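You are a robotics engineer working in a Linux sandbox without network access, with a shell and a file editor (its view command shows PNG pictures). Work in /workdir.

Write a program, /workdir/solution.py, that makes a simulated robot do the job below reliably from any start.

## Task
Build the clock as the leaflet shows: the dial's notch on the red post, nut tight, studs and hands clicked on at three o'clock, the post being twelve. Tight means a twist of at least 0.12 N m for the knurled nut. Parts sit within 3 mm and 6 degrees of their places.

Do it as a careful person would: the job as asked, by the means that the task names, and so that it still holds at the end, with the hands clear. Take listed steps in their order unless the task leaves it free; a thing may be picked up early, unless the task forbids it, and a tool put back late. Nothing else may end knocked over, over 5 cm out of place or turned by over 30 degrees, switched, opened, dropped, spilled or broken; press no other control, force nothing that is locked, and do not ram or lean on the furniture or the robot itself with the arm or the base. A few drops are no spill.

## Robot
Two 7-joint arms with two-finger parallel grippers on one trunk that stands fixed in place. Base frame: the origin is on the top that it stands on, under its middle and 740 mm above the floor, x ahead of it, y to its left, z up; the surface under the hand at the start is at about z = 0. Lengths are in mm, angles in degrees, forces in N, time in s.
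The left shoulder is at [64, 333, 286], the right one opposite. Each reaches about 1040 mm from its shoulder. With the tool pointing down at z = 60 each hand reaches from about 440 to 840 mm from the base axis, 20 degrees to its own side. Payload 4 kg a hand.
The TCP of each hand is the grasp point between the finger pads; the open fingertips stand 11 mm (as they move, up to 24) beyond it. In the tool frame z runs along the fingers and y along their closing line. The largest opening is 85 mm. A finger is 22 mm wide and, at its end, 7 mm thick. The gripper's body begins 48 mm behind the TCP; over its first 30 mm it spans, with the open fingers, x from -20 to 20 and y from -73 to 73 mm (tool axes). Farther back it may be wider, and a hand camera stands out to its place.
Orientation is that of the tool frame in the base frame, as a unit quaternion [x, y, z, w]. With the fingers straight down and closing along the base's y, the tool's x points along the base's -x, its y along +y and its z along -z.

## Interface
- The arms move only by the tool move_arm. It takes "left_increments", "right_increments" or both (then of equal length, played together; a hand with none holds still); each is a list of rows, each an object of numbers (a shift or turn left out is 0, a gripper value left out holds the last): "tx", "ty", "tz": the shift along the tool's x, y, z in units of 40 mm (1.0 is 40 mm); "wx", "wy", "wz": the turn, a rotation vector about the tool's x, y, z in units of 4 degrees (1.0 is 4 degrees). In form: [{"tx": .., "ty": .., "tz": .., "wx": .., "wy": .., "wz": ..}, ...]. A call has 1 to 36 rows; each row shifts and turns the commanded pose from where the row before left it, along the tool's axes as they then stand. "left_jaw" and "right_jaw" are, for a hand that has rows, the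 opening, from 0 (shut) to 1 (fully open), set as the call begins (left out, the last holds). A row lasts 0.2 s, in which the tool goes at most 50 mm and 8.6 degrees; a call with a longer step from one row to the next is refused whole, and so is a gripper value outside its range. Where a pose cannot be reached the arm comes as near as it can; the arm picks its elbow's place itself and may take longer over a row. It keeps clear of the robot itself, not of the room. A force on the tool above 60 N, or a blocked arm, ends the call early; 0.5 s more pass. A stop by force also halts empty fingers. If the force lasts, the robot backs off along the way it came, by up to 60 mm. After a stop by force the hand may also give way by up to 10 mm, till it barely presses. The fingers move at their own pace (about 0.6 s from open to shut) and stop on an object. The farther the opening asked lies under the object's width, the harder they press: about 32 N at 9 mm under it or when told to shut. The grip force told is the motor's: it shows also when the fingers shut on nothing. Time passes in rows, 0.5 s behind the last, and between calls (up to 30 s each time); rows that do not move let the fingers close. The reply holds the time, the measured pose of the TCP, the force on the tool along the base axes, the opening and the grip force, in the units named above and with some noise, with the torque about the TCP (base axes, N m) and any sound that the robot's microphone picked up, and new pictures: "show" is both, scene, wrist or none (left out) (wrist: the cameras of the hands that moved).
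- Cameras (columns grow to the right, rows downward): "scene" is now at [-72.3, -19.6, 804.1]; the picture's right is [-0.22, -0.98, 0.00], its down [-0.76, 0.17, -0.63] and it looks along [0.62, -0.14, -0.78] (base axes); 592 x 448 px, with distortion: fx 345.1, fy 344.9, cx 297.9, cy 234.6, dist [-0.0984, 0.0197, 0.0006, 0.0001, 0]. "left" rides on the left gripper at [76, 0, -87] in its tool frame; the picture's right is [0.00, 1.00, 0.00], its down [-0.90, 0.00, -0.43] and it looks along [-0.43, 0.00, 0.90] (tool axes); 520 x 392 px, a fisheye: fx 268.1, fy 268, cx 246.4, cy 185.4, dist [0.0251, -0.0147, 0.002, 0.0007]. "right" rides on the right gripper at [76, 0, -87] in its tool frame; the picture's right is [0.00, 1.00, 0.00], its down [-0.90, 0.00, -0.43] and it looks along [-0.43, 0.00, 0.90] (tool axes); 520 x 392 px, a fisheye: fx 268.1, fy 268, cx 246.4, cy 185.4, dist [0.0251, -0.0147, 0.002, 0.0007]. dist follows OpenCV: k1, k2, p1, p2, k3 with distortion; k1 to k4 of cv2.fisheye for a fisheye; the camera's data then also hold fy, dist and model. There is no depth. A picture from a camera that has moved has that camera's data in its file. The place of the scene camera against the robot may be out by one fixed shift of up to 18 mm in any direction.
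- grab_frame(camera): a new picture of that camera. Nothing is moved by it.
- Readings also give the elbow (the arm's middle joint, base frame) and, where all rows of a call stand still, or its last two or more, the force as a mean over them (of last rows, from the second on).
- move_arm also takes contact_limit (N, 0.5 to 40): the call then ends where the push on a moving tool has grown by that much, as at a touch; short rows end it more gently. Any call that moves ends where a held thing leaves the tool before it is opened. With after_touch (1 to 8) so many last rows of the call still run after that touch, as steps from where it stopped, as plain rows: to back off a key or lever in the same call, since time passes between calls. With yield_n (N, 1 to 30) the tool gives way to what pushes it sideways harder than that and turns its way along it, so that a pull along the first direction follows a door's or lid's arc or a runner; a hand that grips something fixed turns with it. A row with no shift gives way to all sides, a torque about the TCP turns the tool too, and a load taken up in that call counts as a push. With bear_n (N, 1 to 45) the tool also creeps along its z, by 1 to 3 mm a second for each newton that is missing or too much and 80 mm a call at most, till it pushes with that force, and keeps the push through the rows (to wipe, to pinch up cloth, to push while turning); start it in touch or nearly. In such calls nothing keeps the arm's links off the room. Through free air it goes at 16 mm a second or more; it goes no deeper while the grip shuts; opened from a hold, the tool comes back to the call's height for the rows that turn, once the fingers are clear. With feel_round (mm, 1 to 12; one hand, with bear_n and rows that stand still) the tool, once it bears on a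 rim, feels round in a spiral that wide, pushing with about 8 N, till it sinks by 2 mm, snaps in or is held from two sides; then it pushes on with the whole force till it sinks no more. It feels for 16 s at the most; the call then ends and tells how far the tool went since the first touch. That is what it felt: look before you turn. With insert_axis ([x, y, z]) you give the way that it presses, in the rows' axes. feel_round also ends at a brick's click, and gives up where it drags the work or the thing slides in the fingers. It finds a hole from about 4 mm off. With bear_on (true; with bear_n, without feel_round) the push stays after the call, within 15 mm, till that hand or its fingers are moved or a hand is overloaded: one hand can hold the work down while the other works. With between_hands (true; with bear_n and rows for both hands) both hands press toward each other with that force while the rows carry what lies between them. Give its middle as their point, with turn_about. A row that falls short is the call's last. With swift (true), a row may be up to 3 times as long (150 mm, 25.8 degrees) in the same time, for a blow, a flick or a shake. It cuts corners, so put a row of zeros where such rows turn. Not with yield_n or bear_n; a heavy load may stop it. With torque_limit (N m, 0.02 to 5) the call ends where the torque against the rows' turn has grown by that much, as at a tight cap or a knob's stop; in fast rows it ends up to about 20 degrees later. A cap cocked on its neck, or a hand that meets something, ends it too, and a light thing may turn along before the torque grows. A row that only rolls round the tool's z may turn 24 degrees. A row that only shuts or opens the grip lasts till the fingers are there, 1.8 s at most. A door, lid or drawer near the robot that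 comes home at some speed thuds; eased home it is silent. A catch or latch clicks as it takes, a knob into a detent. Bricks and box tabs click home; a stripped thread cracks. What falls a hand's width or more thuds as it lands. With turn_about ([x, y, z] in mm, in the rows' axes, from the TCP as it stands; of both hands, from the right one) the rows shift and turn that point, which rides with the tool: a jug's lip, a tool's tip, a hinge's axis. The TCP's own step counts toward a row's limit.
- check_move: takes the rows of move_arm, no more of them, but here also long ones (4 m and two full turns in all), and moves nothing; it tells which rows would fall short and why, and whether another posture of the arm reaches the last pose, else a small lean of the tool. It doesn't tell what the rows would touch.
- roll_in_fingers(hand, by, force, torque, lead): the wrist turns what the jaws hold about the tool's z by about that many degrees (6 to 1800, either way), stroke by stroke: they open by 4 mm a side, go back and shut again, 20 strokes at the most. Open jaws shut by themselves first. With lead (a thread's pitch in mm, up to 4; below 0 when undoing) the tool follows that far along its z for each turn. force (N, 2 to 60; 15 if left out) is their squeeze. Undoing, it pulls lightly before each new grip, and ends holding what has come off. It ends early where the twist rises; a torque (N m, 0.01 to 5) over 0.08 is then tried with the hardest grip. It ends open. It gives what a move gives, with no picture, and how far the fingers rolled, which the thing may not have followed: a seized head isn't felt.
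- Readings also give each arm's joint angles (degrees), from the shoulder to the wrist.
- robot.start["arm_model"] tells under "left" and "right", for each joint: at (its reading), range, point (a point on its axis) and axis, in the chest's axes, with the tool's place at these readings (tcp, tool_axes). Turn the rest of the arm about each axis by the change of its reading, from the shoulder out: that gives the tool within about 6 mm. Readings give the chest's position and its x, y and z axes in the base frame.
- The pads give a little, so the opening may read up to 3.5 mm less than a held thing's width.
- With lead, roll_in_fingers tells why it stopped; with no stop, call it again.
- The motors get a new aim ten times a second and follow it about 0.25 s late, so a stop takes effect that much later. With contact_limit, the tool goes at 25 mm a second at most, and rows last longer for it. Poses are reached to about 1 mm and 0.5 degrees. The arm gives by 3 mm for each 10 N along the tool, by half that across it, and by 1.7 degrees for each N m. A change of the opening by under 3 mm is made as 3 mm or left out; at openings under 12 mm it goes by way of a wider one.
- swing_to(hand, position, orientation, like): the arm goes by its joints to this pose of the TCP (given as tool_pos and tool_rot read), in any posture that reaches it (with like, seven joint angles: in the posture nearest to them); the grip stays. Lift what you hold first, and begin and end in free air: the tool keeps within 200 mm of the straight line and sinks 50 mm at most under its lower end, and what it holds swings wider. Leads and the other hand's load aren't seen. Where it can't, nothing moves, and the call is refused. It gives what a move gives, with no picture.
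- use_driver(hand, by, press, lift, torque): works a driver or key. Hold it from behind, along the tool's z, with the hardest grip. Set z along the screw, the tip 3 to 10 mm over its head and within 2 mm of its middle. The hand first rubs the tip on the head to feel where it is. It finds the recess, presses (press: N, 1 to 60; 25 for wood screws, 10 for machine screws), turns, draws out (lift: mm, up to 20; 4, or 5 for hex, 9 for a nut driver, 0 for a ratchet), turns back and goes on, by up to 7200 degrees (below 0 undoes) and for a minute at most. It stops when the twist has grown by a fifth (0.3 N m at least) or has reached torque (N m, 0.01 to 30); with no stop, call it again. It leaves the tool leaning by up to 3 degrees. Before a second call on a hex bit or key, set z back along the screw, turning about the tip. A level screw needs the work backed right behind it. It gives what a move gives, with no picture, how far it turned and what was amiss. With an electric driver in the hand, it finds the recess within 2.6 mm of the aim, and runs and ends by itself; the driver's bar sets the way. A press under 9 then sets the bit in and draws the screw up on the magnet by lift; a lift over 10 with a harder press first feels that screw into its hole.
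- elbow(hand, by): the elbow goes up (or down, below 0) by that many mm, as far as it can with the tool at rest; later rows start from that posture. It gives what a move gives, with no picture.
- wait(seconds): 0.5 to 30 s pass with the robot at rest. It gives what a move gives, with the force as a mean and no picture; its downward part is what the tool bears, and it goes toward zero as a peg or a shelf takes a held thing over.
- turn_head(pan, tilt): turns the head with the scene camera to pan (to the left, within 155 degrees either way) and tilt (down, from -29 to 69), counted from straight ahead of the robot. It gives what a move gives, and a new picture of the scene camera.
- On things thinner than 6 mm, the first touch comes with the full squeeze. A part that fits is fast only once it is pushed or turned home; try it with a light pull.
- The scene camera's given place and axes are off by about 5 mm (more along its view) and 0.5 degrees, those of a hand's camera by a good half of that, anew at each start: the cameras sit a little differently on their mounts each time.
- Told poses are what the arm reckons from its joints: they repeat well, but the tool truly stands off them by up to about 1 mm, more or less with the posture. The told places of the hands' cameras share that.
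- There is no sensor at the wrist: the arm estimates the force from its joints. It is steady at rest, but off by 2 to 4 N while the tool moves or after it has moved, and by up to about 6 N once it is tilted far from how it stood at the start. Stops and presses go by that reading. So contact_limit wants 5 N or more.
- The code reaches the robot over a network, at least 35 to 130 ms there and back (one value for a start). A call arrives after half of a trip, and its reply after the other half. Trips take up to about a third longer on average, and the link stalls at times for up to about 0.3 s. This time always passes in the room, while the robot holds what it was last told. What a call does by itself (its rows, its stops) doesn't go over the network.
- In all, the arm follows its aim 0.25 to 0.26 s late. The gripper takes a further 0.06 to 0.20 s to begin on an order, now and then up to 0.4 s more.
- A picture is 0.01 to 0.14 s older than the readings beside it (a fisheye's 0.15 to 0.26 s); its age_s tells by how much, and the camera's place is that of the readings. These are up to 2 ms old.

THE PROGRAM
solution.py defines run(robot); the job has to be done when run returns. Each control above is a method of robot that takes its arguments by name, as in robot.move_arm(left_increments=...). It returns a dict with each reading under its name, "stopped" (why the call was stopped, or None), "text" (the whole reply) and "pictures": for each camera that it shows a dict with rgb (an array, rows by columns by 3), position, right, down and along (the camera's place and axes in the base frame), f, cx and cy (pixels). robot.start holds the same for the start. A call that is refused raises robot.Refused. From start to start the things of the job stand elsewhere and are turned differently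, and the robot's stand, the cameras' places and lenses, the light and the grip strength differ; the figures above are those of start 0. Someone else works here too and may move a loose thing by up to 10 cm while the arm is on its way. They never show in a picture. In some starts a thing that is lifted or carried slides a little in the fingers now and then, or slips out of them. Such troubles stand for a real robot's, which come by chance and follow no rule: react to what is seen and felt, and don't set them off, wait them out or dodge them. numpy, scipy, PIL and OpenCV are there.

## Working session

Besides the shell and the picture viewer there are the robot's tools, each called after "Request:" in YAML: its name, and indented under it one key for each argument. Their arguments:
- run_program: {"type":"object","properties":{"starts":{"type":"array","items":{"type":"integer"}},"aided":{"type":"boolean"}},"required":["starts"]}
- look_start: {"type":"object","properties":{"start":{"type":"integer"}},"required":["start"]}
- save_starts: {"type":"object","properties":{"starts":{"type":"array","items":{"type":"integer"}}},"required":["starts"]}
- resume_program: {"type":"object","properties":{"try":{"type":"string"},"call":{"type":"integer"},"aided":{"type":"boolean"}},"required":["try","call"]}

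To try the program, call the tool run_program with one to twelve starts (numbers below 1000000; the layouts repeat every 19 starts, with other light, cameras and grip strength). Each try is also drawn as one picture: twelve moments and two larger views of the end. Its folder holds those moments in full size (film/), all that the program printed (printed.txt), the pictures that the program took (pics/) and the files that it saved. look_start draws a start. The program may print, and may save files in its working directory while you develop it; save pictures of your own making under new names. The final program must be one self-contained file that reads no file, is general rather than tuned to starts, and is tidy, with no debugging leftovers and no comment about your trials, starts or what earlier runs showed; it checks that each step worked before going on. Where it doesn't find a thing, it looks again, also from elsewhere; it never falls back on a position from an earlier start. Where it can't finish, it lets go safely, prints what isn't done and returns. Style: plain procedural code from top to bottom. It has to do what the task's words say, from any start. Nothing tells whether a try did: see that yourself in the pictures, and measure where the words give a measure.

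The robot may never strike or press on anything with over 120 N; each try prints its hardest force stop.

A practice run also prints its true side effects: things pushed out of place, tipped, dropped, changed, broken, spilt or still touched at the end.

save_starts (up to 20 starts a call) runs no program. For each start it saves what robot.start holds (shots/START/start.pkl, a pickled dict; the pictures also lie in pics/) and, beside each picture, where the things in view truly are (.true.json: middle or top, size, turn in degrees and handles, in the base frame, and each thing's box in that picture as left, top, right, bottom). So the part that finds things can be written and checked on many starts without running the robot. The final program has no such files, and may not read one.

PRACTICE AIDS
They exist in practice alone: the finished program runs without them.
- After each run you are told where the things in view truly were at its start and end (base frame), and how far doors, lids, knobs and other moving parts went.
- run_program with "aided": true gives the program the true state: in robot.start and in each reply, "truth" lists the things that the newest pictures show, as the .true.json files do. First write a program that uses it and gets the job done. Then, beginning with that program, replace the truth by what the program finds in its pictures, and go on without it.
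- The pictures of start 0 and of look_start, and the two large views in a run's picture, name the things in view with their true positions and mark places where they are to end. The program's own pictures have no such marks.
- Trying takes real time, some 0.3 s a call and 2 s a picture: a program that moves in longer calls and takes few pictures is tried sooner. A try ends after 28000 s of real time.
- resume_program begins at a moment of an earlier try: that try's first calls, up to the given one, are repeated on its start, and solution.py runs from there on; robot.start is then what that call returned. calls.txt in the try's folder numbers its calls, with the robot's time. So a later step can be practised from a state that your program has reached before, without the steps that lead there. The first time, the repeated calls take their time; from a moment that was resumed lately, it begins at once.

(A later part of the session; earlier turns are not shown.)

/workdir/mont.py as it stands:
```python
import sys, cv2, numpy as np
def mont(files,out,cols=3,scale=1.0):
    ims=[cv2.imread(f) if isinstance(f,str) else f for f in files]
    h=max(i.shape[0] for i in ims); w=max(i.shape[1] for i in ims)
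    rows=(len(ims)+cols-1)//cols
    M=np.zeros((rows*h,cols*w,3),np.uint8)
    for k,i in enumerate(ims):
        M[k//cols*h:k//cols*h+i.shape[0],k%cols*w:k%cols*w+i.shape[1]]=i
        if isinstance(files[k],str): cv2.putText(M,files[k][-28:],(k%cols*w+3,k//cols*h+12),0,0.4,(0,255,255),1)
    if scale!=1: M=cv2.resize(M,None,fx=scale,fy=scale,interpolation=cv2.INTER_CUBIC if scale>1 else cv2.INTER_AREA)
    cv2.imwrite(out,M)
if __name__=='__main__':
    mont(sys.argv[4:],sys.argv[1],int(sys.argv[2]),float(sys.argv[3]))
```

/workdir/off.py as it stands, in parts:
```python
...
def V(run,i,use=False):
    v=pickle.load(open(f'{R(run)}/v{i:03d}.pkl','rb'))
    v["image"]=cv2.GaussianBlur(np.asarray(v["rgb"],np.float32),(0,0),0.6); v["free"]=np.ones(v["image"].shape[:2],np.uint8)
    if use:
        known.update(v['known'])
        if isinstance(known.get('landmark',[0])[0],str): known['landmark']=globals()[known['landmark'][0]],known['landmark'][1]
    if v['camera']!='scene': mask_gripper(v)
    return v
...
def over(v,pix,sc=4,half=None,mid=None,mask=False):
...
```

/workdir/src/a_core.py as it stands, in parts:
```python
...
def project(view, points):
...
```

```bash
cd /workdir && grep -n "found nut \[ 585.95" -B6 runs/087_start304/log.txt | grep pic | cut -c1-60; grep -n "found nut \[ 688.15" -B6 runs/087_start311/log.txt | grep pic| cut -c1-60; grep -n "found brass washer \[ 686.38" -B6 runs/087_start311/log.txt | grep pic| cut -c1-60;  grep "height nut top" -B1 runs/087_start312/log.txt | grep pic | head -2| cut -c1-60; grep -n "roll_in" runs/087_start312/log.txt | cut -c1-330 | head -3;  grep -n "roll_in" runs/087_start310/log.txt | cut -c1-330 | head -3
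```

```text
267-   [207] pic 48 right ['look_out', 'guesses']
270-   [209] pic 49 right ['close_views', 'find']
272-   [211] pic 50 right ['close_views', 'find']
197-   [152] pic 38 right ['look_out', 'guesses']
200-   [154] pic 39 right ['close_views', 'find']
202-   [156] pic 40 right ['close_views', 'find']
182-   [140] pic 35 right ['look_out', 'guesses']
185-   [142] pic 36 right ['close_views', 'find']
187-   [144] pic 37 right ['close_views', 'find']
310:   [239] t399 roll_in_fingers{hand: right, by: 1800, force: 20, torque: 0.18, lead: 0.75} p[684.9, -432.6, 90.6] e[-0.4  1.1 -0.4] F[-1.3, -0.5, 1.4] g24.0/0.0  {'fingers rolled': 900.0, 'strokes': 6}
318:   [246] t472 roll_in_fingers{hand: right, by: 1800, force: 20, torque: 0.18, lead: 0.75} p[683.1, -432.7, 90.8] e[-2.7  0.9  0. ] F[1.6, 0.1, 0.0] g24.0/0.0  {'fingers rolled': 900.0, 'strokes': 6}
326:   [253] t544 roll_in_fingers{hand: right, by: 1800, force: 20, torque: 0.18, lead: 0.75} p[684.5, -431.8, 91.1] e[-0.3  1.7  0.4] F[-1.8, 0.9, 0.8] g23.2/0.1  {'fingers rolled': 900.0, 'strokes': 6}
279:   [215] t379 roll_in_fingers{hand: right, by: 1800, force: 20, torque: 0.18, lead: 0.75} p[643.1, -382.1, 90.0] e[ 0.1 -0.2 -0.9] F[0.8, -0.2, 1.1] g24.8/0.1  {'fingers rolled': 910.0, 'strokes': 6}
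287:   [222] t452 roll_in_fingers{hand: right, by: 1800, force: 20, torque: 0.18, lead: 0.75} p[642.0, -381.0, 88.3] e[-0.9  0.5 -2.2] F[2.3, 0.4, 0.9] g24.8/0.0  {'fingers rolled': 910.0, 'strokes': 6}
295:   [229] t494 roll_in_fingers{hand: right, by: 1800, force: 20, torque: 0.18, lead: 0.75} p[642.4, -381.8, 90.4] e[-0.4  0.5 -0.8] F[2.4, 0.8, 1.0] g23.9/0.1 the twist at the wrist rose to the torque asked for {'fingers rolled': 339.0, 'strokes': 4}
```

```bash
cd /workdir && cat > o10.py <<'EOF'
from off import *
ims=[]
for run,ns,p in (('087_start304',(49,50),[587,-361,62]),('087_start311',(39,40),[689,-447,62]),('087_start311',(36,37),[688,-383,62]),('087_start309',(156,157),[594,-315,8])):
    for n in ns:
        v=V(run,n,True); c=project(v,np.array([p],float)); h=30 if p[2]>50 else 60
        ims.append(cv2.resize(over(v,c,4,half=h,mid=c[0]),(300,300),interpolation=cv2.INTER_CUBIC))
cv2.imwrite('v/m1.png',np.vstack([np.hstack(ims[:4]),np.hstack(ims[4:])]))
EOF
python o10.py; grep -o "^pic 15[567]\|hour hand [^;]*" runs/087_start309/truth.txt | grep -A1 "pic 15[567]"
```

```text
pic 155
hour hand [595.0, -289.0, 8.0] y85.0 t4
pic 156
hour hand [595.0, -289.0, 8.0] y85.0 t4
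pic 157
hour hand [595.0, -289.0, 8.0] y85.0 t4
```

View /workdir/v/m1.png

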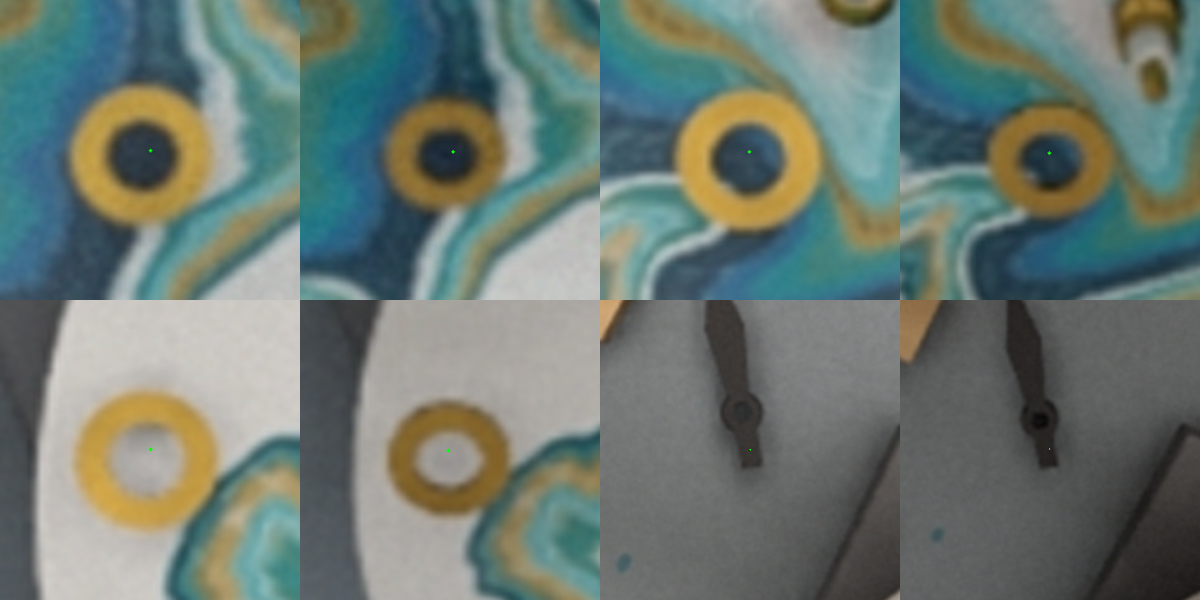

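```bash
cd /workdir; wc -l src/*.py; cat src/d_find.py
```

```text
  386 src/a_core.py
  130 src/b_fit.py
  145 src/c_jig.py
  305 src/d_find.py
  292 src/e_grasp.py
  271 src/f_dial.py
  276 src/g_steps.py
   98 src/h_turn.py
   64 src/y_run.py
   47 src/zdev.py
 2014 total
# ---------------------------------------------------------------- finding the parts

def hand_outline(tip, widest, half_width):
    """The outline of a clock hand that points along x from its hub."""
    return np.vstack([ring(6, 5.5, 2, count=24)[[4, 5, 6, 7, 8, 16, 17, 18, 19, 20]],
                      path([(-7, 3.2), (-16, 3.2), (-16, -3.2), (-7, -3.2)], 5.5, 2, 2),
                      path([(7, -3.2), (widest, -half_width), (tip, 0), (widest, half_width), (7, 3.2)], 5.5, 2, 3)])


def on_edge(outline):
    """The two faces of a hand's blade as it stands on its edge."""
    blade = [row for side in (1, -1) for row in outline[HUB_POINTS:] if side * row[1] > 1.5 and row[0] > -16]
    return np.array([[x, np.sign(y), 6 + abs(y), 90 * np.sign(y), 2 * abs(y)] for x, y, *_ in blade])


def upturned_movement_outline():
    """The outline of a movement that lies on its shaft and one edge, sloping down along x."""
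    corners, tops, depths = [-24.5, -12.6, 12.6, 24.5], [42, 52.6, 24.1, 10.6], [0, 24, 24, 0]
    sides = [[x, side * 27.8, np.interp(x, corners, tops), side * 90, np.interp(x, corners, depths)]
             for side in (1, -1) for x in range(-20, 21, 4)]
    ends = [[corners[end], y, tops[end], way, 0] for end, way in ((3, 0), (0, 180)) for y in range(-24, 25, 4)]
    return np.array(sides + ends)


def end_face(x, radius, height, offsets):
    """Edge points on an end face of a round part that lies along x, its axis at this height."""
    return [[x, y, height + np.sqrt(radius ** 2 - y ** 2), 180 * (x < 0), 2 * np.sqrt(radius ** 2 - y ** 2)] for y in offsets]


def flanks(radius, height, offsets):
    """Edge points on both sides of a round part that lies along x."""
    return [[x, side * radius, height, side * 90, 0] for side in (1, -1) for x in offsets]


LYING_STUD = np.array(flanks(6, 6, range(-2, 4)) + flanks(1.9, 6, (6, 7, 8)) + end_face(-4, 5, 6, range(-3, 4))
                      + end_face(4, 6, 6, (-4.5, -3.5, 3.5, 4.5)) + end_face(8.8, 2, 6, (-0.5, 0.5)), float)
LYING_NUT = np.array(flanks(7.8, 8, range(-2, 3)) + end_face(-4, 7.8, 8, range(-5, 6)) + end_face(4, 7.8, 8, range(-5, 6)), float)


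def part(outline, layer, shapes, length, width, turns=0, tips=(1.5, 3.5), squeeze=9):
    """How a part looks and how it is held.

    length is how far it reaches from its middle, width what the fingers span, turns the angle by which its looks
    repeat; tips are the heights over its underside that the fingertips may go down to."""
    rim = 2.5 + width / 12
    return dict(outline=outline, layer=layer, pattern=rimmed(rim, *shapes), size=length + rim, width=width, turns=turns,
                tips=tips, squeeze=squeeze)


# A part's place is the middle of its underside (of a hand's hub, of a stud's head). A lying stud's pin points along its yaw.
PARTS = {
    "movement": part(box(27.8, 27.8, 15.6, 15.2), darkness, [strip(-28, 28, 28)], 42, 56, 90, tips=(8.5, 11.5)),
    "upturned movement": part(upturned_movement_outline(), darkness, [strip(-24, 24, 28)], 42, 56, 360, tips=(11.5,)),
    "standing movement": part(box(7.8, 27.8, 55.6, 55.2), darkness, [strip(-11, 11, 33)], 42, 56, 180, tips=(20,)),
    "rubber washer": part(ring(10.8, 2.5, 2.5), darkness, [disc(11, 4.5)], 11, 22, tips=(-3,), squeeze=3),
    "brass washer": part(ring(8.3, 1.6, 1.6), yellowness, [disc(8, 4)], 8, 16, tips=(-3,)),
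    "nut": part(ring(7.85, 8, 7.6), yellowness, [disc(7.8, 3.5)], 8, 16),
    "nut top": part(ring(7.6, 7), gleam, [disc(7.8, 3.5)], 8, 16),
    "lying nut": part(LYING_NUT, yellowness, [strip(-4, 4, 8)], 9, 16, 180, tips=(3, 5)),
    "stud": part(ring(5.7, 8, 7.6), yellowness, [disc(6)], 6, 12),
    "pin-up stud": part(ring(6.35, 8, 7.6), yellowness, [disc(6)], 6, 12),
    "lying stud": part(LYING_STUD, yellowness, [strip(-4, 4, 6), strip(4, 9, 2)], 9, 12, 360, tips=(1.5, 3)),
    "hour hand": part(hand_outline(45, 24, 5.5), darkness, [disc(6), strip(-16, 42, 3.5), strip(14, 32, 5)],
                      42, 12, 360, tips=(1.2,)),
    "minute hand": part(hand_outline(64, 35, 4.2), darkness, [disc(6), strip(-16, 58, 3.5)], 58, 12, 360, tips=(1.2,)),
}
HANDS, WASHERS = ("hour hand", "minute hand"), ("rubber washer", "brass washer")
COLLAR = 3.5                                    # how far a hand's hub stands out under its blade
HUB_POINTS = 10                                 # the first rows of a hand's outline, which lie on its hub
PARTS.update({"propped " + name: PARTS[name] for name in HANDS + WASHERS})
PARTS.update({"upturned " + name: dict(PARTS[name], outline=PARTS[name]["outline"] - [0, 0, COLLAR, 0, 0]) for name in HANDS})
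PARTS.update({"standing " + name: part(on_edge(PARTS[name]["outline"]), darkness, [strip(-16, tip, 1.5), strip(-6, 6, 3.5)],
                                       tip, 12, 360) for name, tip in zip(HANDS, (43, 62))})


def spot(name, view, middle, z, reach, scale, count=1):
    """The likeliest places of a part that lies at about the height z, each with its score."""
    part = PARTS[name]
    middle_z = np.mean(part["outline"][:, 2] - part["outline"][:, 4] / 2)
    yaws = np.arange(0, part["turns"] or 1, min(250 / part["size"], 10))
    image = brassiness(view) if part["layer"] is yellowness else part["layer"](view)
    peaks = match(view, image, middle, z + middle_z, reach, scale, part["pattern"], part["size"], yaws, count)
    return [(place - [0, 0, middle_z, 0], score) for place, score in peaks]


def measure(name, views, place, play=3.0, shift=3.0):
    """A part's place as these views show it, and the share of its outline that they show there."""
    part = PARTS[name]
    widths = (7, 4, 3, 2, 2) if name.endswith("movement") else (4, 3, 2, 2)
    spread = [shift, shift, play, 6 * bool(part["turns"]), 3 * play * (not name.endswith("hand")), 3 * play][:len(place)]
    return fit_place(views, part["layer"], part["outline"], place, spread, widths)


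def best_of(results):
    """Of these results, the first one whose last entry is highest."""
    return results[int(np.argmax([result[-1] for result in results]))]


def clearest(name, view, places):
    """Of these places, the one where the view shows a part's outline most clearly."""
    image = PARTS[name]["layer"](view)
    return max(places, key=lambda place: contrast(view, image, PARTS[name]["outline"], place))


def locate(name, views, guess):
    """Measures a part near a guess, from a view straight above it and a slanting one.

    The larger parts may lie aslant and cast shadows, so their fit is begun from several places."""
    size, origin = PARTS[name]["size"], camera_pose(views[0])[0]
    place, _ = spot(name, views[0], guess, guess[2], 30 if name.endswith("movement") else 9 + size / 8, 0.3 + size / 100)[0]
    ray, starts = np.r_[(origin - place[:3]) / (origin[2] - place[2]), 0, 0, 0], [np.r_[place, 0, 0]]
    if name in HANDS:
        starts += [np.r_[place, 0, pitch] for pitch in (8, -8, 18, -18)]
    if name == "movement":
        starts += [np.r_[to_base(place, far * heading(way)), place[3], 0, 0] for far in (7, 14) for way in (0, 90, 180, 270)]
    if name == "upturned movement":
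        starts += [np.r_[place[:3], place[3] + way, 0, 0] for way in (90, 180, 270)]
    starts = [clearest(name, views[1], [start + rise * ray for rise in range(-12, 17)]) for start in starts]
    place, share = best_of([measure(name, views, start if size > 30 else start[:4]) for start in starts])
    if name in WASHERS and share < 0.7:
        starts = [np.r_[place, 32 * heading(way)[:2]] for way in range(0, 360, 45)]
        starts = [clearest(name, views[1], [start + rise * ray for rise in range(-8, 11)]) for start in starts]
        leaning = best_of([measure(name, views, start, 5.0) for start in starts])
        if leaning[1] > share + 0.2:
            return leaning
    return place, share


def brass_kinds(view, place):
    """What a brass part may be, by its middle as seen from straight above."""
    def rings(layer, *radii):
        image = layer(view)
        return [sample(image, project(view, to_base(place, ring(radius, 6)[:, :3]))) for radius in radii]

    middle, face, ground = (np.median(values) for values in rings(yellowness, 1.5, 4.8, 11))
    pin, head, outside = rings(brightness, 1.8, 3.7, 11)
    if middle - ground < 0.75 * (face - ground):
        return ["nut" if pin.mean() < 0.8 * np.median(outside) else "brass washer"]
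    shade = pin.mean() / head.mean()
    if head.std() > 0.05 * head.mean() or shade > 1.08:
        return ["lying stud"]
    return ["pin-up stud"] * bool(shade < 0.962) + ["stud"] * bool(shade > 0.936)


def identify(name, views, guess):
    """What lies near a guess, of the parts that look like this one: its kind, its place and its outline's share.

    A hand looks much the same from its other end, so it is tried from there as well."""
    kinds = HANDS if name in HANDS else [name] + ["upturned movement", "standing movement"] * (name == "movement")
    if PARTS[name]["layer"] is yellowness:
        guess = locate(name, views, guess)[0][:4]
        kinds = brass_kinds(views[0], guess)
        kinds += ["lying nut"] * (name == "nut" and kinds != ["nut"])
    found = [(kind, *locate(kind, views, guess)) for kind in kinds]
    if name in HANDS:
        found += [(kind, *locate(kind, views, to_base(place, [0.7 * PARTS[kind]["size"], 0, 0]))) for kind, place, _ in found]
    return best_of([(kind, place, share) for kind, place, share in found if kind != "movement" or np.hypot(*place[4:]) < 38])


def levels_under(place):
    """The heights of the surfaces that a part may lie on at this place."""
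    u, v, _ = to_local(known["board"], place[:3])
    levels = [top for x, y, half_x, half_y, top in [BOARD, RACK, BAR] + HAND_RESTS
              if abs(u - x) < half_x + 4 and abs(v - y) < half_y + 4]
    if abs(u) > BOARD[2] - 4 or abs(v) > BOARD[3] - 4:
        levels.append(0)
    return levels + JIG_LEVELS if apart(place, known["jig"]) < 125 else levels


def how_hand_lies(name, place, views):
    """Tells whether a hand lies on its rest, on its hub, on its back or propped on something.

    On its back, its blade is level with the foot of its hub instead of the top."""
    def drawing(view, values):
        outline = PARTS[name]["outline"].copy()
        outline[:HUB_POINTS, 4] += COLLAR
        outline[HUB_POINTS:, 2] -= values[6]
        return draw(view, outline, values[:6])

    values, _ = fit(views, darkness, drawing, np.r_[place, COLLAR / 2], [3, 3, 3, 6, 0, 9, 5], (3, 2, 2))
    z, pitch = values[2] + 1, values[5] + 1
    level = min(levels_under(place), key=lambda level: abs(level - z))
    flat = np.r_[place[:2], level, place[3], 0, 0]
    log("  lies", z, pitch, values[6])
    if abs(z - level) > 3.5 or not -3.5 < pitch < 8:
        return "propped " + name, place + [0, 0, 1.4, 0, 0, 1]
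    if values[6] > COLLAR / 3:
        return "upturned " + name, flat
    return name, flat if level == HAND_RESTS[0][4] else flat + [0, 0, 0.4, 0, 0, pitch]


def shaft_behind(place, views):
    """The place of a movement that stands on its side, taken so that its shaft points against its yaw."""
    def brass(place):
        shaft = to_base(place, [[-far, 0, 28] for far in range(10, 26, 2)])
        return sum(sample(brassiness(view), project(view, shaft)).sum() for view in views)

    return max(place, place * [1, 1, 1, 1, -1, -1] + [0, 0, 0, 180, 0, 0], key=brass)


def how_it_lies(kind, place, views):
    """A measured part's kind and its place, put level on the surface under it where one fits. A stud may stand on its pin."""
    if kind in HANDS:
        return how_hand_lies(kind, place, views)
    place = shaft_behind(place, views) if kind == "standing movement" else np.r_[place, 0, 0][:6]
    if np.hypot(*place[4:]) > (12 if kind in WASHERS else 4.5):
        return "propped " * (kind in WASHERS) + kind, place
    levels, z = levels_under(place), place[2] + 0.8
    level = min(levels + [level + 5 for level in levels if kind == "stud"], key=lambda level: abs(level - z))
    return kind, np.r_[place[:2], level if abs(level - z) < (12 if kind in WASHERS else 3) else z, place[3], 0, 0]


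def on_clock(view, place):
    """Whether the line of sight to a place passes through what has been built so far."""
    origin, radius = camera_pose(view)[0], DIAL_RADIUS + 5 if "dial" in known["fitted"] else 45
    ray = (place[:3] - origin) / (origin[2] - place[2])
    return any(apart(origin + ray * (origin[2] - z), known["jig"]) < radius for z in (50, 70))


def built_in(name, place):
    """Whether what looks like this part at this place belongs to the clock already."""
    x, y, z = to_local(known["jig"], place[:3])
    if name in HANDS:
        off_three = wrap(place[3] - known["jig"][3] + 90, 180)
        return "hour hand" in known["fitted"] and abs(x) < 8 and -60 < y < 25 and abs(off_three) < 15
    seats = [STILL] + [HOLE_RADIUS * heading(way) for way in known["studded"]]
    return PARTS[name]["layer"] is yellowness and z > 45 and any(apart((x, y), seat) < 9 for seat in seats)


def candidates(name, view, clock_too=False):
    """The places in a look-out view that may hold a loose part, the likeliest first."""
    scale = 1.3 + PARTS[name]["size"] / 40
    peaks = [(place, score) for place, score in spot(name, view, view["tool"][0], 10, 270, scale, 12)
             if np.all(np.abs(to_local(known["board"], place[:3])[:2]) < [520, 190]) and not on_clock(view, place)]
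    if clock_too:
        z, reach = (61, DIAL_RADIUS) if "dial" in known["fitted"] else (48 if known["fitted"] else 40, 50)
        peaks += [peak for peak in spot(name, view, known["jig"], z, reach, scale, 8) if not built_in(name, peak[0])]
    fits = [(score, *measure(name, [view], place, 1.0)) for place, score in peaks]
    found = sorted(((score * (0.2 + share), place) for score, place, share in fits), key=lambda entry: -entry[0])
    log("  candidates", name, [(round(m, 2), np.round(to_local(known["board"], p[:3])).tolist()) for m, p in found[:6]])
    return [place for merit, place in found if merit > 0.05]


def close_views(guess):
    """A view from straight above a point and a slanting one.

    After a missed grasp they are taken from another side, and beside the clock from the side that the dial doesn't hide."""
    lean, roll = lean_for(guess), (np.clip(roll_now(), 150, 210), 250, 110)[len(known["missed"]) % 3]
    z, over = max(guess[2] + 70, 120 if apart(guess, known["jig"]) < 230 else 85), guess[:3]
    if "dial" in known["fitted"] and guess[2] < 40 and apart(guess, known["jig"]) < 120:
        inward = angle_of(known["jig"][:3] - over)
        over, roll = over - 15 * heading(inward), roll if lean else np.clip(roll_of(inward, guess), 60, 300)
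    yaw = bearing(guess) + roll
    travel(at(over, z) - at(downward(yaw, lean) @ CAMERA, 0), yaw, lean, jaw=85)
    above = look()
    travel(at(guess, z), yaw, lean, height=z)
    return above, look()


def next_part():
    """Forgets how the last part went; gives an empty list for hints at where the next one lies."""
    known.update(missed=[], drags=0, lost=None)
    return []


def guesses(name, hints):
    """Yields places to look for a part at: round where it left the fingers, the hints, then what the look-outs suggest."""
    lost, known["lost"] = known["lost"], None
    if lost is not None:
        found = candidates(name, look_out(*to_local(known["board"], at(lost, 190))), apart(lost, known["jig"]) < 150)
        yield from sorted([place for place in found if apart(place, lost) < 120][:3], key=lambda place: apart(place, lost))
    yield from hints
    for lookout in LOOKOUTS:
        yield from candidates(name, look_out(*lookout))[:3]
    yield from candidates(name, look_out(*to_local(known["board"], at(known["jig"], 190))), True)[:5]


def standing_hand(kind, views, guess):
    """The place of a hand on its edge, and how much darker than the ground it is on the side where that shows least."""
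    place, _ = locate(kind, views, spot(kind, views[0], guess, guess[2], 60, 0.9)[0][0])
    sides = np.split(PARTS[kind]["outline"], 2)
    return place, min(np.mean([contrast(view, darkness(view), side, place) for view in views]) for side in sides)


def find(name, hints=()):
    """Searches for a loose part; gives its kind, its place and the two close views of it.

    A hand on its edge is a mere line, so it is only looked for where nothing else was recognised."""
    tried, unclear = [], []
    for guess in guesses(name, hints):
        if all(apart(guess, other) > 8 for other in tried):
            tried.append(guess)
            views = close_views(guess)
            kind, place, share = identify(name, views, guess)
            log("  found", kind, place, share)
            if share <= (0.4 if name == "stud" else 0.45):
                unclear.append((views, guess))
            elif kind.endswith(name) and not (name in ("stud", "minute hand") and built_in(name, place)):
                return (*how_it_lies(kind, place, views), views)
    if name in HANDS and unclear:
        views, place, dark = best_of([(views, *standing_hand("standing " + name, views, guess)) for views, guess in unclear])
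        log("  standing", place, dark)
        if dark > 0.07:
            return "standing " + name, place, views
    raise Trouble("the %s is nowhere in sight" % name)
```

```bash
cd /workdir; cat src/e_grasp.py
```

```text
# ---------------------------------------------------------------- picking up and putting down

# How far along the fingers' width a small part may be taken from their middle, the best first.
SLIDES = (0, -3, 3, -5, 5, -7, 7, -8, 8, -11, 11, -16, 16, -22, 22)


def slab(half_x, half_y, z):
    """Points along the edge of a block's top, and as far inwards as a finger beside a part could stand."""
    return np.vstack([box(half_x - inset, half_y - inset, z, spacing=3) for inset in range(0, min(half_y, 14), 2)])


def fixed_obstacles(with_hands=True):
    """Points on the tops of the fixtures, the jig and what is built on it. The dial tips easily, so it gets a margin."""
    blocks = [BOARD, RACK, BAR] + [(*rest[:4], 24) for rest in HAND_RESTS if with_hands]
    on_board = [slab(half_x, half_y, z) + [x, y, 0, 0, 0] for x, y, half_x, half_y, z in blocks]
    on_jig = [slab(88.5, 82.5, 14) + [6, 0, 0, 0, 0], JIG_RIM, ring(3.5, 69, middle=(RED_POST_RADIUS, 0))]
    if "movement" in known["fitted"]:
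        on_jig += [ring(8, 71), ring(2, SHAFT_TOP)]
    if "dial" in known["fitted"]:
        on_jig += [ring(DIAL_RADIUS + margin, 61, count=120) for margin in range(-20, 5, 4)]
        on_jig += [ring(6, 69, middle=HOLE_RADIUS * heading(way)[:2]) for way in known["studded"]]
    return np.vstack([to_base(known["board"], np.vstack(on_board)[:, :3]), to_base(known["jig"], np.vstack(on_jig)[:, :3])])


def brass_around(views, place, reach):
    """Points on the tops of the brass things round a place: where all views that see a point show brass."""
    brass, sighted = True, False
    for view in views:
        top, seen, points = top_view(view, brassiness(view), place, 15, reach, 1.0)
        brass, sighted = brass & ((top > 0.24) | ~seen), sighted | seen
    solid = cv2.morphologyEx((brass & sighted).astype(np.uint8), cv2.MORPH_OPEN, np.ones((4, 4), np.uint8))
    return points[cv2.dilate(solid, np.ones((3, 3), np.uint8)) > 0] + 4.5 * UP


def clearance(points, position, rotation, inner, opening):
    """The least distance of these points from the gripper, its fingers anywhere between two openings."""
    x, y, z = ((points - position) @ rotation).T
    back, half = tip_reach(inner) - z, opening / 2
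    half_x = np.interp(back, [20, 37, 48, 85, 100, 115], [11, 14, 20, 20, 38, 48])
    half_y = np.interp(back, [10, 18, 37, 48, 85, 100, 115], [half + 7.5, half + 14, half + 19, half + 33, 64 + half / 5, 64, 50])
    between = np.minimum(inner / 2 - np.abs(y), 68 - back)
    return float(np.min(np.max([np.abs(x) - half_x, np.abs(y) - half_y, between, -back], 0), initial=50))


def choose_grasp(kind, place, loose, yaws=None, slides=SLIDES, leans=range(0, -31, -6), usable=lambda grip: True):
    """The freest grasp of a part for which usable(grip) holds, as a grip with the tool's pose and the room round it; or None.

    With a slide of over 8 mm the fingers come down beside the part and move in sideways, nudging loose things off.
    A washer that lies flat is too thin for the fingers' ends, and is pinched lightly with their corners.
    A grasp that has missed before, or whose slanting fingers end too high on the part, counts as having less room."""
    yaws = known["board"][3] + np.arange(0, 360, 10) if yaws is None else yaws
    width, slant, options = PARTS[kind]["width"], turn(turn(UP * place[3]) @ [*place[4:], 0]), []
    on_rest = kind in HANDS and place[2] == HAND_RESTS[0][4]
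    fixed, loose = (points[np.hypot(*(points - place[:3]).T[:2]) < 170] for points in (fixed_obstacles(not on_rest), loose))
    depths, squeeze = (-1.5,) if on_rest else PARTS[kind]["tips"], PARTS[kind]["squeeze"]
    if kind in WASHERS and place[2] != BAR[4]:
        leans, depths, slides, squeeze = (-61, -54), (0,), (-7.2,), 2.1
    for lean in leans:
        for (rank, tips), yaw, slide in product(enumerate(depths), yaws, slides):
            rotation, entry = downward(yaw, lean), (slide - 5 * np.sign(slide)) * (abs(slide) > 8 and width < 30)
            position = (place[:3] + (tips + 11 * np.sin(np.radians(abs(lean)))) * UP + (slide - entry) * heading(yaw)
                        - tip_reach(width) * rotation[:, 2])
            grip = dict(kind=kind, lean=lean, yaw=yaw - place[3], offset=(place[:3] - position) @ rotation, tips=tips,
                        entry=entry * heading(yaw), squeeze=squeeze)
            position, rotation = grip["pose"] = place[:3] + slant @ (position - place[:3]), slant @ rotation
            if not reachable(position, rotation) or not usable(grip):
                continue
            high, crowd = (points[points[:, 2] > place[2] + tips] for points in (fixed, loose))
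            misses = sum(apart(place, missed) < 5 and abs(wrap(yaw - missed[3], 180)) < 25 for missed in known["missed"])
            shallow = tips + (11 - np.sign(lean) * (slide - entry)) * np.sin(np.radians(abs(lean))) - max(PARTS[kind]["tips"]) - 2
            for spare in (13, 10) if kind.endswith("movement") else (10, 7, 4.5):
                room = clearance(np.vstack([high, crowd]), position + grip["entry"], rotation, width, width + spare)
                if entry:
                    room = min(room, clearance(high, position, rotation, width, width + spare))
                room = min(room, 3) - 2 * misses - max(shallow, 0) * (lean > -45)
                merit = (room + 2 * min(room, 1) - 0.15 * abs(slide - slides[0]) - 2 * bool(entry) + 0.25 * spare
                         - 2.5 * rank - 0.002 * abs(roll_of(yaw, place) - roll_now()))
                options.append((merit, dict(grip, room=room, opening=width + spare)))
        if any(grip["room"] > 0 for _, grip in options):
            break
    return max(options, key=lambda option: option[0])[1] if options else None


def holding(grip):
    return -5 < gap() - PARTS[grip["kind"]]["width"] < 2.5 and known["reply"]["right_grip_force"] > 0.6


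def loose_around(kind, place, views):
    """Points on the other brass things that lie round a part."""
    width = PARTS[kind]["width"]
    brass = brass_around(views, place, 130 if kind.endswith("washer") else 60 + width / 4)
    own = -2.5 if kind.endswith("rubber washer") else 5.5 if kind == "lying stud" else 2.5
    return brass[np.hypot(*(brass - place[:3]).T[:2]) > width / 2 + own]


def come_over(position, yaw, lean, rotation, opening):
    """Brings the tool to 32 mm over a pose; low beside the jig along its fingers, which may have to pass under the dial.

    Gives the way back for each mm of height, and the height from which the tool is free."""
    rise = max(100 - position[2], 32) if apart(position, known["jig"]) < 150 else 32
    up = rotation[:, 2] / rotation[2, 2] if rise > 45 and -45 < lean <= 0 else UP
    travel(position + rise * up, yaw, lean, height=pose()[0][2], jaw=opening)
    if rise > 32:
        move(position + 32 * up, step=15, still=2)
    return up, rise


def pick_up(grip, place):
    """Takes a part as planned, after a last look at it. False where it has moved or didn't come along.

    The look counts for nothing where it shows the part from below, or where the dial is in the way."""
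    kind, (position, rotation), part = grip["kind"], grip["pose"], PARTS[grip["kind"]]
    up, rise = come_over(position, yaw_of(rotation), grip["lean"], rotation, grip["opening"])
    view = look()
    hidden = grip["lean"] > 30 or "dial" in known["fitted"] and place[2] < 50 and on_clock(view, place)
    seen, share = (place, 1.0) if hidden else measure(kind, [view], place, 0.0)
    log("  last look", seen - place, share)
    if share < 0.24 or apart(seen, place) > max(2.5, part["width"] / 14):
        shift((rise - 32) * up, step=15)
        return False
    error = at(seen - place, 0) / 2
    resting = grip["tips"] == 0
    if approach(position + error + grip["entry"] + resting * 3 * UP, rotation, limit=6, up=up) and grip["entry"].any():
        shift(-grip["entry"], step=2, contact_limit=8)
    if resting:
        if shift(-5.5 * UP, step=0.8, contact_limit=5)["stopped"]:
            shift(-UP, still=1)
    if pose()[0][2] < position[2] + (4.5 if kind.startswith("propped") else 2.5):
        grip["offset"] = (place[:3] + error - pose()[0]) @ pose()[1] * [1, 0, 1]
        set_jaw(part["width"] - grip["squeeze"])
    if not holding(grip):
        set_jaw(grip["opening"])
    here, rotation = known["aim"]["right"]
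    follow("right", [(here + 6 * UP + lift * up, rotation) for lift in (0, rise - 4)], step=8)
    known["missed"] = [] if holding(grip) else known["missed"] + [np.r_[place[:3], yaw_of(rotation)]]
    return holding(grip)


def drag_clear(kind, place, loose):
    """Drags a small part under the shut fingertips to where it has room; a hand on its edge crosswise, to lay it flat.

    Where the upright gripper has no room, it leans and presses with the fingertips' corner."""
    points = np.vstack([fixed_obstacles(), loose])
    points = points[(points[:, 2] > min(place[2], 57) + 2) & (np.hypot(*(points - place[:3]).T[:2]) < 250)]

    def merit(stroke):
        rooms = [np.hypot(*(points - place[:3] - part * stroke).T[:2]).min(initial=50) for part in np.linspace(0.2, 1, 6)]
        edge = to_local(known["board"], place[:3] + stroke)[1] + BOARD[3] - 25
        return 3 * min(min(rooms) - PARTS[kind]["width"] / 2, 2) + rooms[-1] / 4 + min(edge, 0) - np.linalg.norm(stroke) / 20

    ways = [way for way in range(0, 360, 15) if not kind.startswith("standing") or abs(wrap(way - place[3], 180)) > 50]
    stroke = max((far * heading(way) for far in (25, 45, 70) for way in ways), key=merit)
    height = 2 * PARTS[kind]["outline"][0, 2] if kind.startswith("lying") else PARTS[kind]["outline"][0, 2]
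    flat, options = not kind.endswith(("stud", "nut")), []
    for yaw, lean in product(bearing(place) + np.arange(75, 286, 15), (0, -35)):
        rotation, ahead = downward(yaw, lean), flat * (-1.5 if lean else 4) * heading(angle_of(stroke))
        position = place[:3] + height * UP + ahead + rotation @ [11 * bool(lean), 0, -tip_reach(0)]
        room = sum(min(clearance(points, position + end, rotation, 0, 0), 5) for end in (STILL, stroke))
        options.append((position, yaw, lean, rotation, room - 4 * bool(lean) + 100 * reachable(position, rotation)))
    position, yaw, lean, rotation, _ = best_of(options)
    log("  drag", stroke, merit(stroke), yaw, lean, _)
    up, rise = come_over(position, yaw, lean, rotation, 0)
    if approach(position + 6 * UP, rotation, (14, 0), limit=5, up=up):
        shift(-14 * UP, step=1, contact_limit=5)
    shift(stroke, step=4, bear_n=6, insert_axis=straight_down() if lean else None)
    known["aim"]["right"] = pose()
    shift((rise + 3) * up, step=8)
    known["lost"] = place[:3] + stroke / 2


def take(kind, grip, place, loose):
    """Picks a part up, or drags it out of a tight spot first. False where it isn't in the fingers.

    A flat part is dragged as soon as it is cramped or has been missed, a stud or the nut only when both are so."""
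    log("  grasp", grip and ({key: np.round(value, 1).tolist() for key, value in grip.items() if key not in ("kind", "pose")}, yaw_of(grip["pose"][1])))
    cramped, missed = grip is None or grip["room"] < 1, len(known["missed"]) > 0
    on_shaft = "movement" in known["fitted"] and apart(place, known["jig"]) < 4
    if kind.endswith(WASHERS + HANDS):
        stuck = not on_shaft and (grip is None or grip["tips"] >= 0) and (cramped or missed)
    else:
        stuck = not kind.endswith("movement") and place[2] < 16 and cramped and missed
    drag = stuck and (grip is None or known["drags"] < (3 if grip["room"] < -4 else 1))
    known["drags"] = known["drags"] + 1 if drag else 0
    if drag:
        drag_clear(kind, place, loose)
        return False
    if grip is None:
        raise Trouble("the %s is out of reach" % kind)
    return pick_up(grip, place)


def check_grip(grip, view):
    """Measures how far the held part has slid along the fingers' width, and how far a hand has turned."""
    (position, rotation), kind = view["tool"], grip["kind"]
    place = np.r_[position + rotation @ grip["offset"], yaw_of(rotation) - grip["yaw"]]
    layer, outline, along = PARTS[kind]["layer"], PARTS[kind]["outline"], heading(yaw_of(rotation))
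    if kind != "movement":
        view = dict(view, free=np.ones_like(view["free"]))
        between_fingers = np.abs(np.cos(np.radians(outline[:, 3] - grip["yaw"]))) > 0.7
        outline = outline[HUB_POINTS:] if kind in HANDS else outline[between_fingers]
    if kind == "rubber washer":
        outline = outline * [0.95, 0.95, 1, 1, 1]

    def moved(values):
        return place + np.r_[values[0] * along, values[1]]

    def drawing(view, values):
        return draw(view, outline, moved(values))

    image, turns = layer(view), range(-12, 13, 2) if kind in HANDS else [0]
    start = max(product(np.arange(-7, 7.1, 0.5), turns), key=lambda values: contrast(view, image, outline, moved(values)))
    values, share = fit([view], layer, drawing, start, [3, 6 * (kind in HANDS)], (3, 2, 2))
    log("  in hand", kind, values, share, "true", true_offset(place) @ along)
    if share > 0.3:
        doubt = {"movement": 0.0, "rubber washer": 2.5, "hour hand": 0.0, "minute hand": 0.0}.get(kind, 1.0)
        seen = moved(values * [np.clip((abs(values[0]) - doubt) / 3, 0.25, 1), 1])
        grip["offset"], grip["yaw"] = (seen[:3] - position) @ rotation, yaw_of(rotation) - seen[3]


def seating(grip, seat, ways, margin=0):
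    """The tool's pose that puts the held part at a seat, turned one of these ways, both in the clock's axes; or None."""
    for way in ways:
        rotation = downward(known["jig"][3] + way + grip["yaw"], grip["lean"])
        position = to_base(known["jig"], seat) - rotation @ grip["offset"]
        if reachable(position, rotation, margin):
            return position, rotation
    return None


def carry_aside(grip, roll):
    """Carries the held part low over the board to beside the jig, and checks the grip there against the plain board."""
    here, jig = known["aim"]["right"][0], known["jig"]
    far = apart(here, jig)
    way, distance = (angle_of(here - jig[:3]), min(far, 170)) if far > 100 else (known["board"][3], 170)
    aside = at(jig, TRAVEL_Z) + distance * heading(way)
    if far > 170:
        travel(at(aside, here[2]), bearing(aside) + roll, grip["lean"], height=here[2], still=0)
    if holding(grip):
        travel(aside, bearing(aside) + roll, grip["lean"])
    if holding(grip):
        check_grip(grip, look())


def bring_over(grip, seat, ways):
    """Carries the held part over its seat and measures the jig there. Gives the pose that seats it, or None where it was lost."""
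    for attempt in range(4):
        goal = seating(grip, seat, ways, 6) or seating(grip, seat, ways)
        if goal is None:
            raise Trouble("the seat of the %s is out of reach" % grip["kind"])
        if attempt == 0:
            carry_aside(grip, roll_of(yaw_of(goal[1]), goal[0]))
        if holding(grip):
            travel(at(goal[0], TRAVEL_Z), yaw_of(goal[1]), grip["lean"])
        if not holding(grip):
            return None
        if not track_jig(look()):
            find_jig_again(grip["lean"])
            continue
        way = min(ways, key=lambda way: abs(wrap(known["jig"][3] + way + grip["yaw"] - yaw_of(goal[1]))))
        better = seating(grip, seat, [way], -8)
        if better is not None and apart(better[0], goal[0]) < 12:
            return better
    raise Trouble("the jig doesn't stay in its place")


def fetch(name, hints, seat, ways):
    """Finds a part, picks it up and brings it over its seat. Gives the grip and the pose that seats it, or None."""
    kind, place, views = find(name, hints)
    loose, hints[:] = loose_around(kind, place, views), [place]
    if kind != name:
        hints[:] = [turn_over(kind, place, loose)]
        return None
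    round_part = not PARTS[name]["turns"]
    yaws = None if round_part else place[3] + np.arange(0, 360, 180 if name in HANDS else 90)
    slides = {"movement": (0, -6, 6, -12, 12), "hour hand": (0,), "minute hand": (0,)}.get(name, SLIDES)
    grip = choose_grasp(kind, place, loose, yaws, slides,
                        usable=lambda grip: seating(dict(grip, yaw=grip["yaw"] * (not round_part)), seat, ways, 10))
    if not take(kind, grip, place, loose):
        return None
    hints.clear()
    if round_part:
        grip["yaw"] = 0.0
    goal = bring_over(grip, seat, ways)
    return None if goal is None else (grip, *goal)


def let_go(grip, spare, z):
    """Opens the fingers a little and lifts the tool to the height z."""
    set_jaw(PARTS[grip["kind"]]["width"] + spare)
    move(at(known["aim"]["right"][0], z), step=8, still=2)
```

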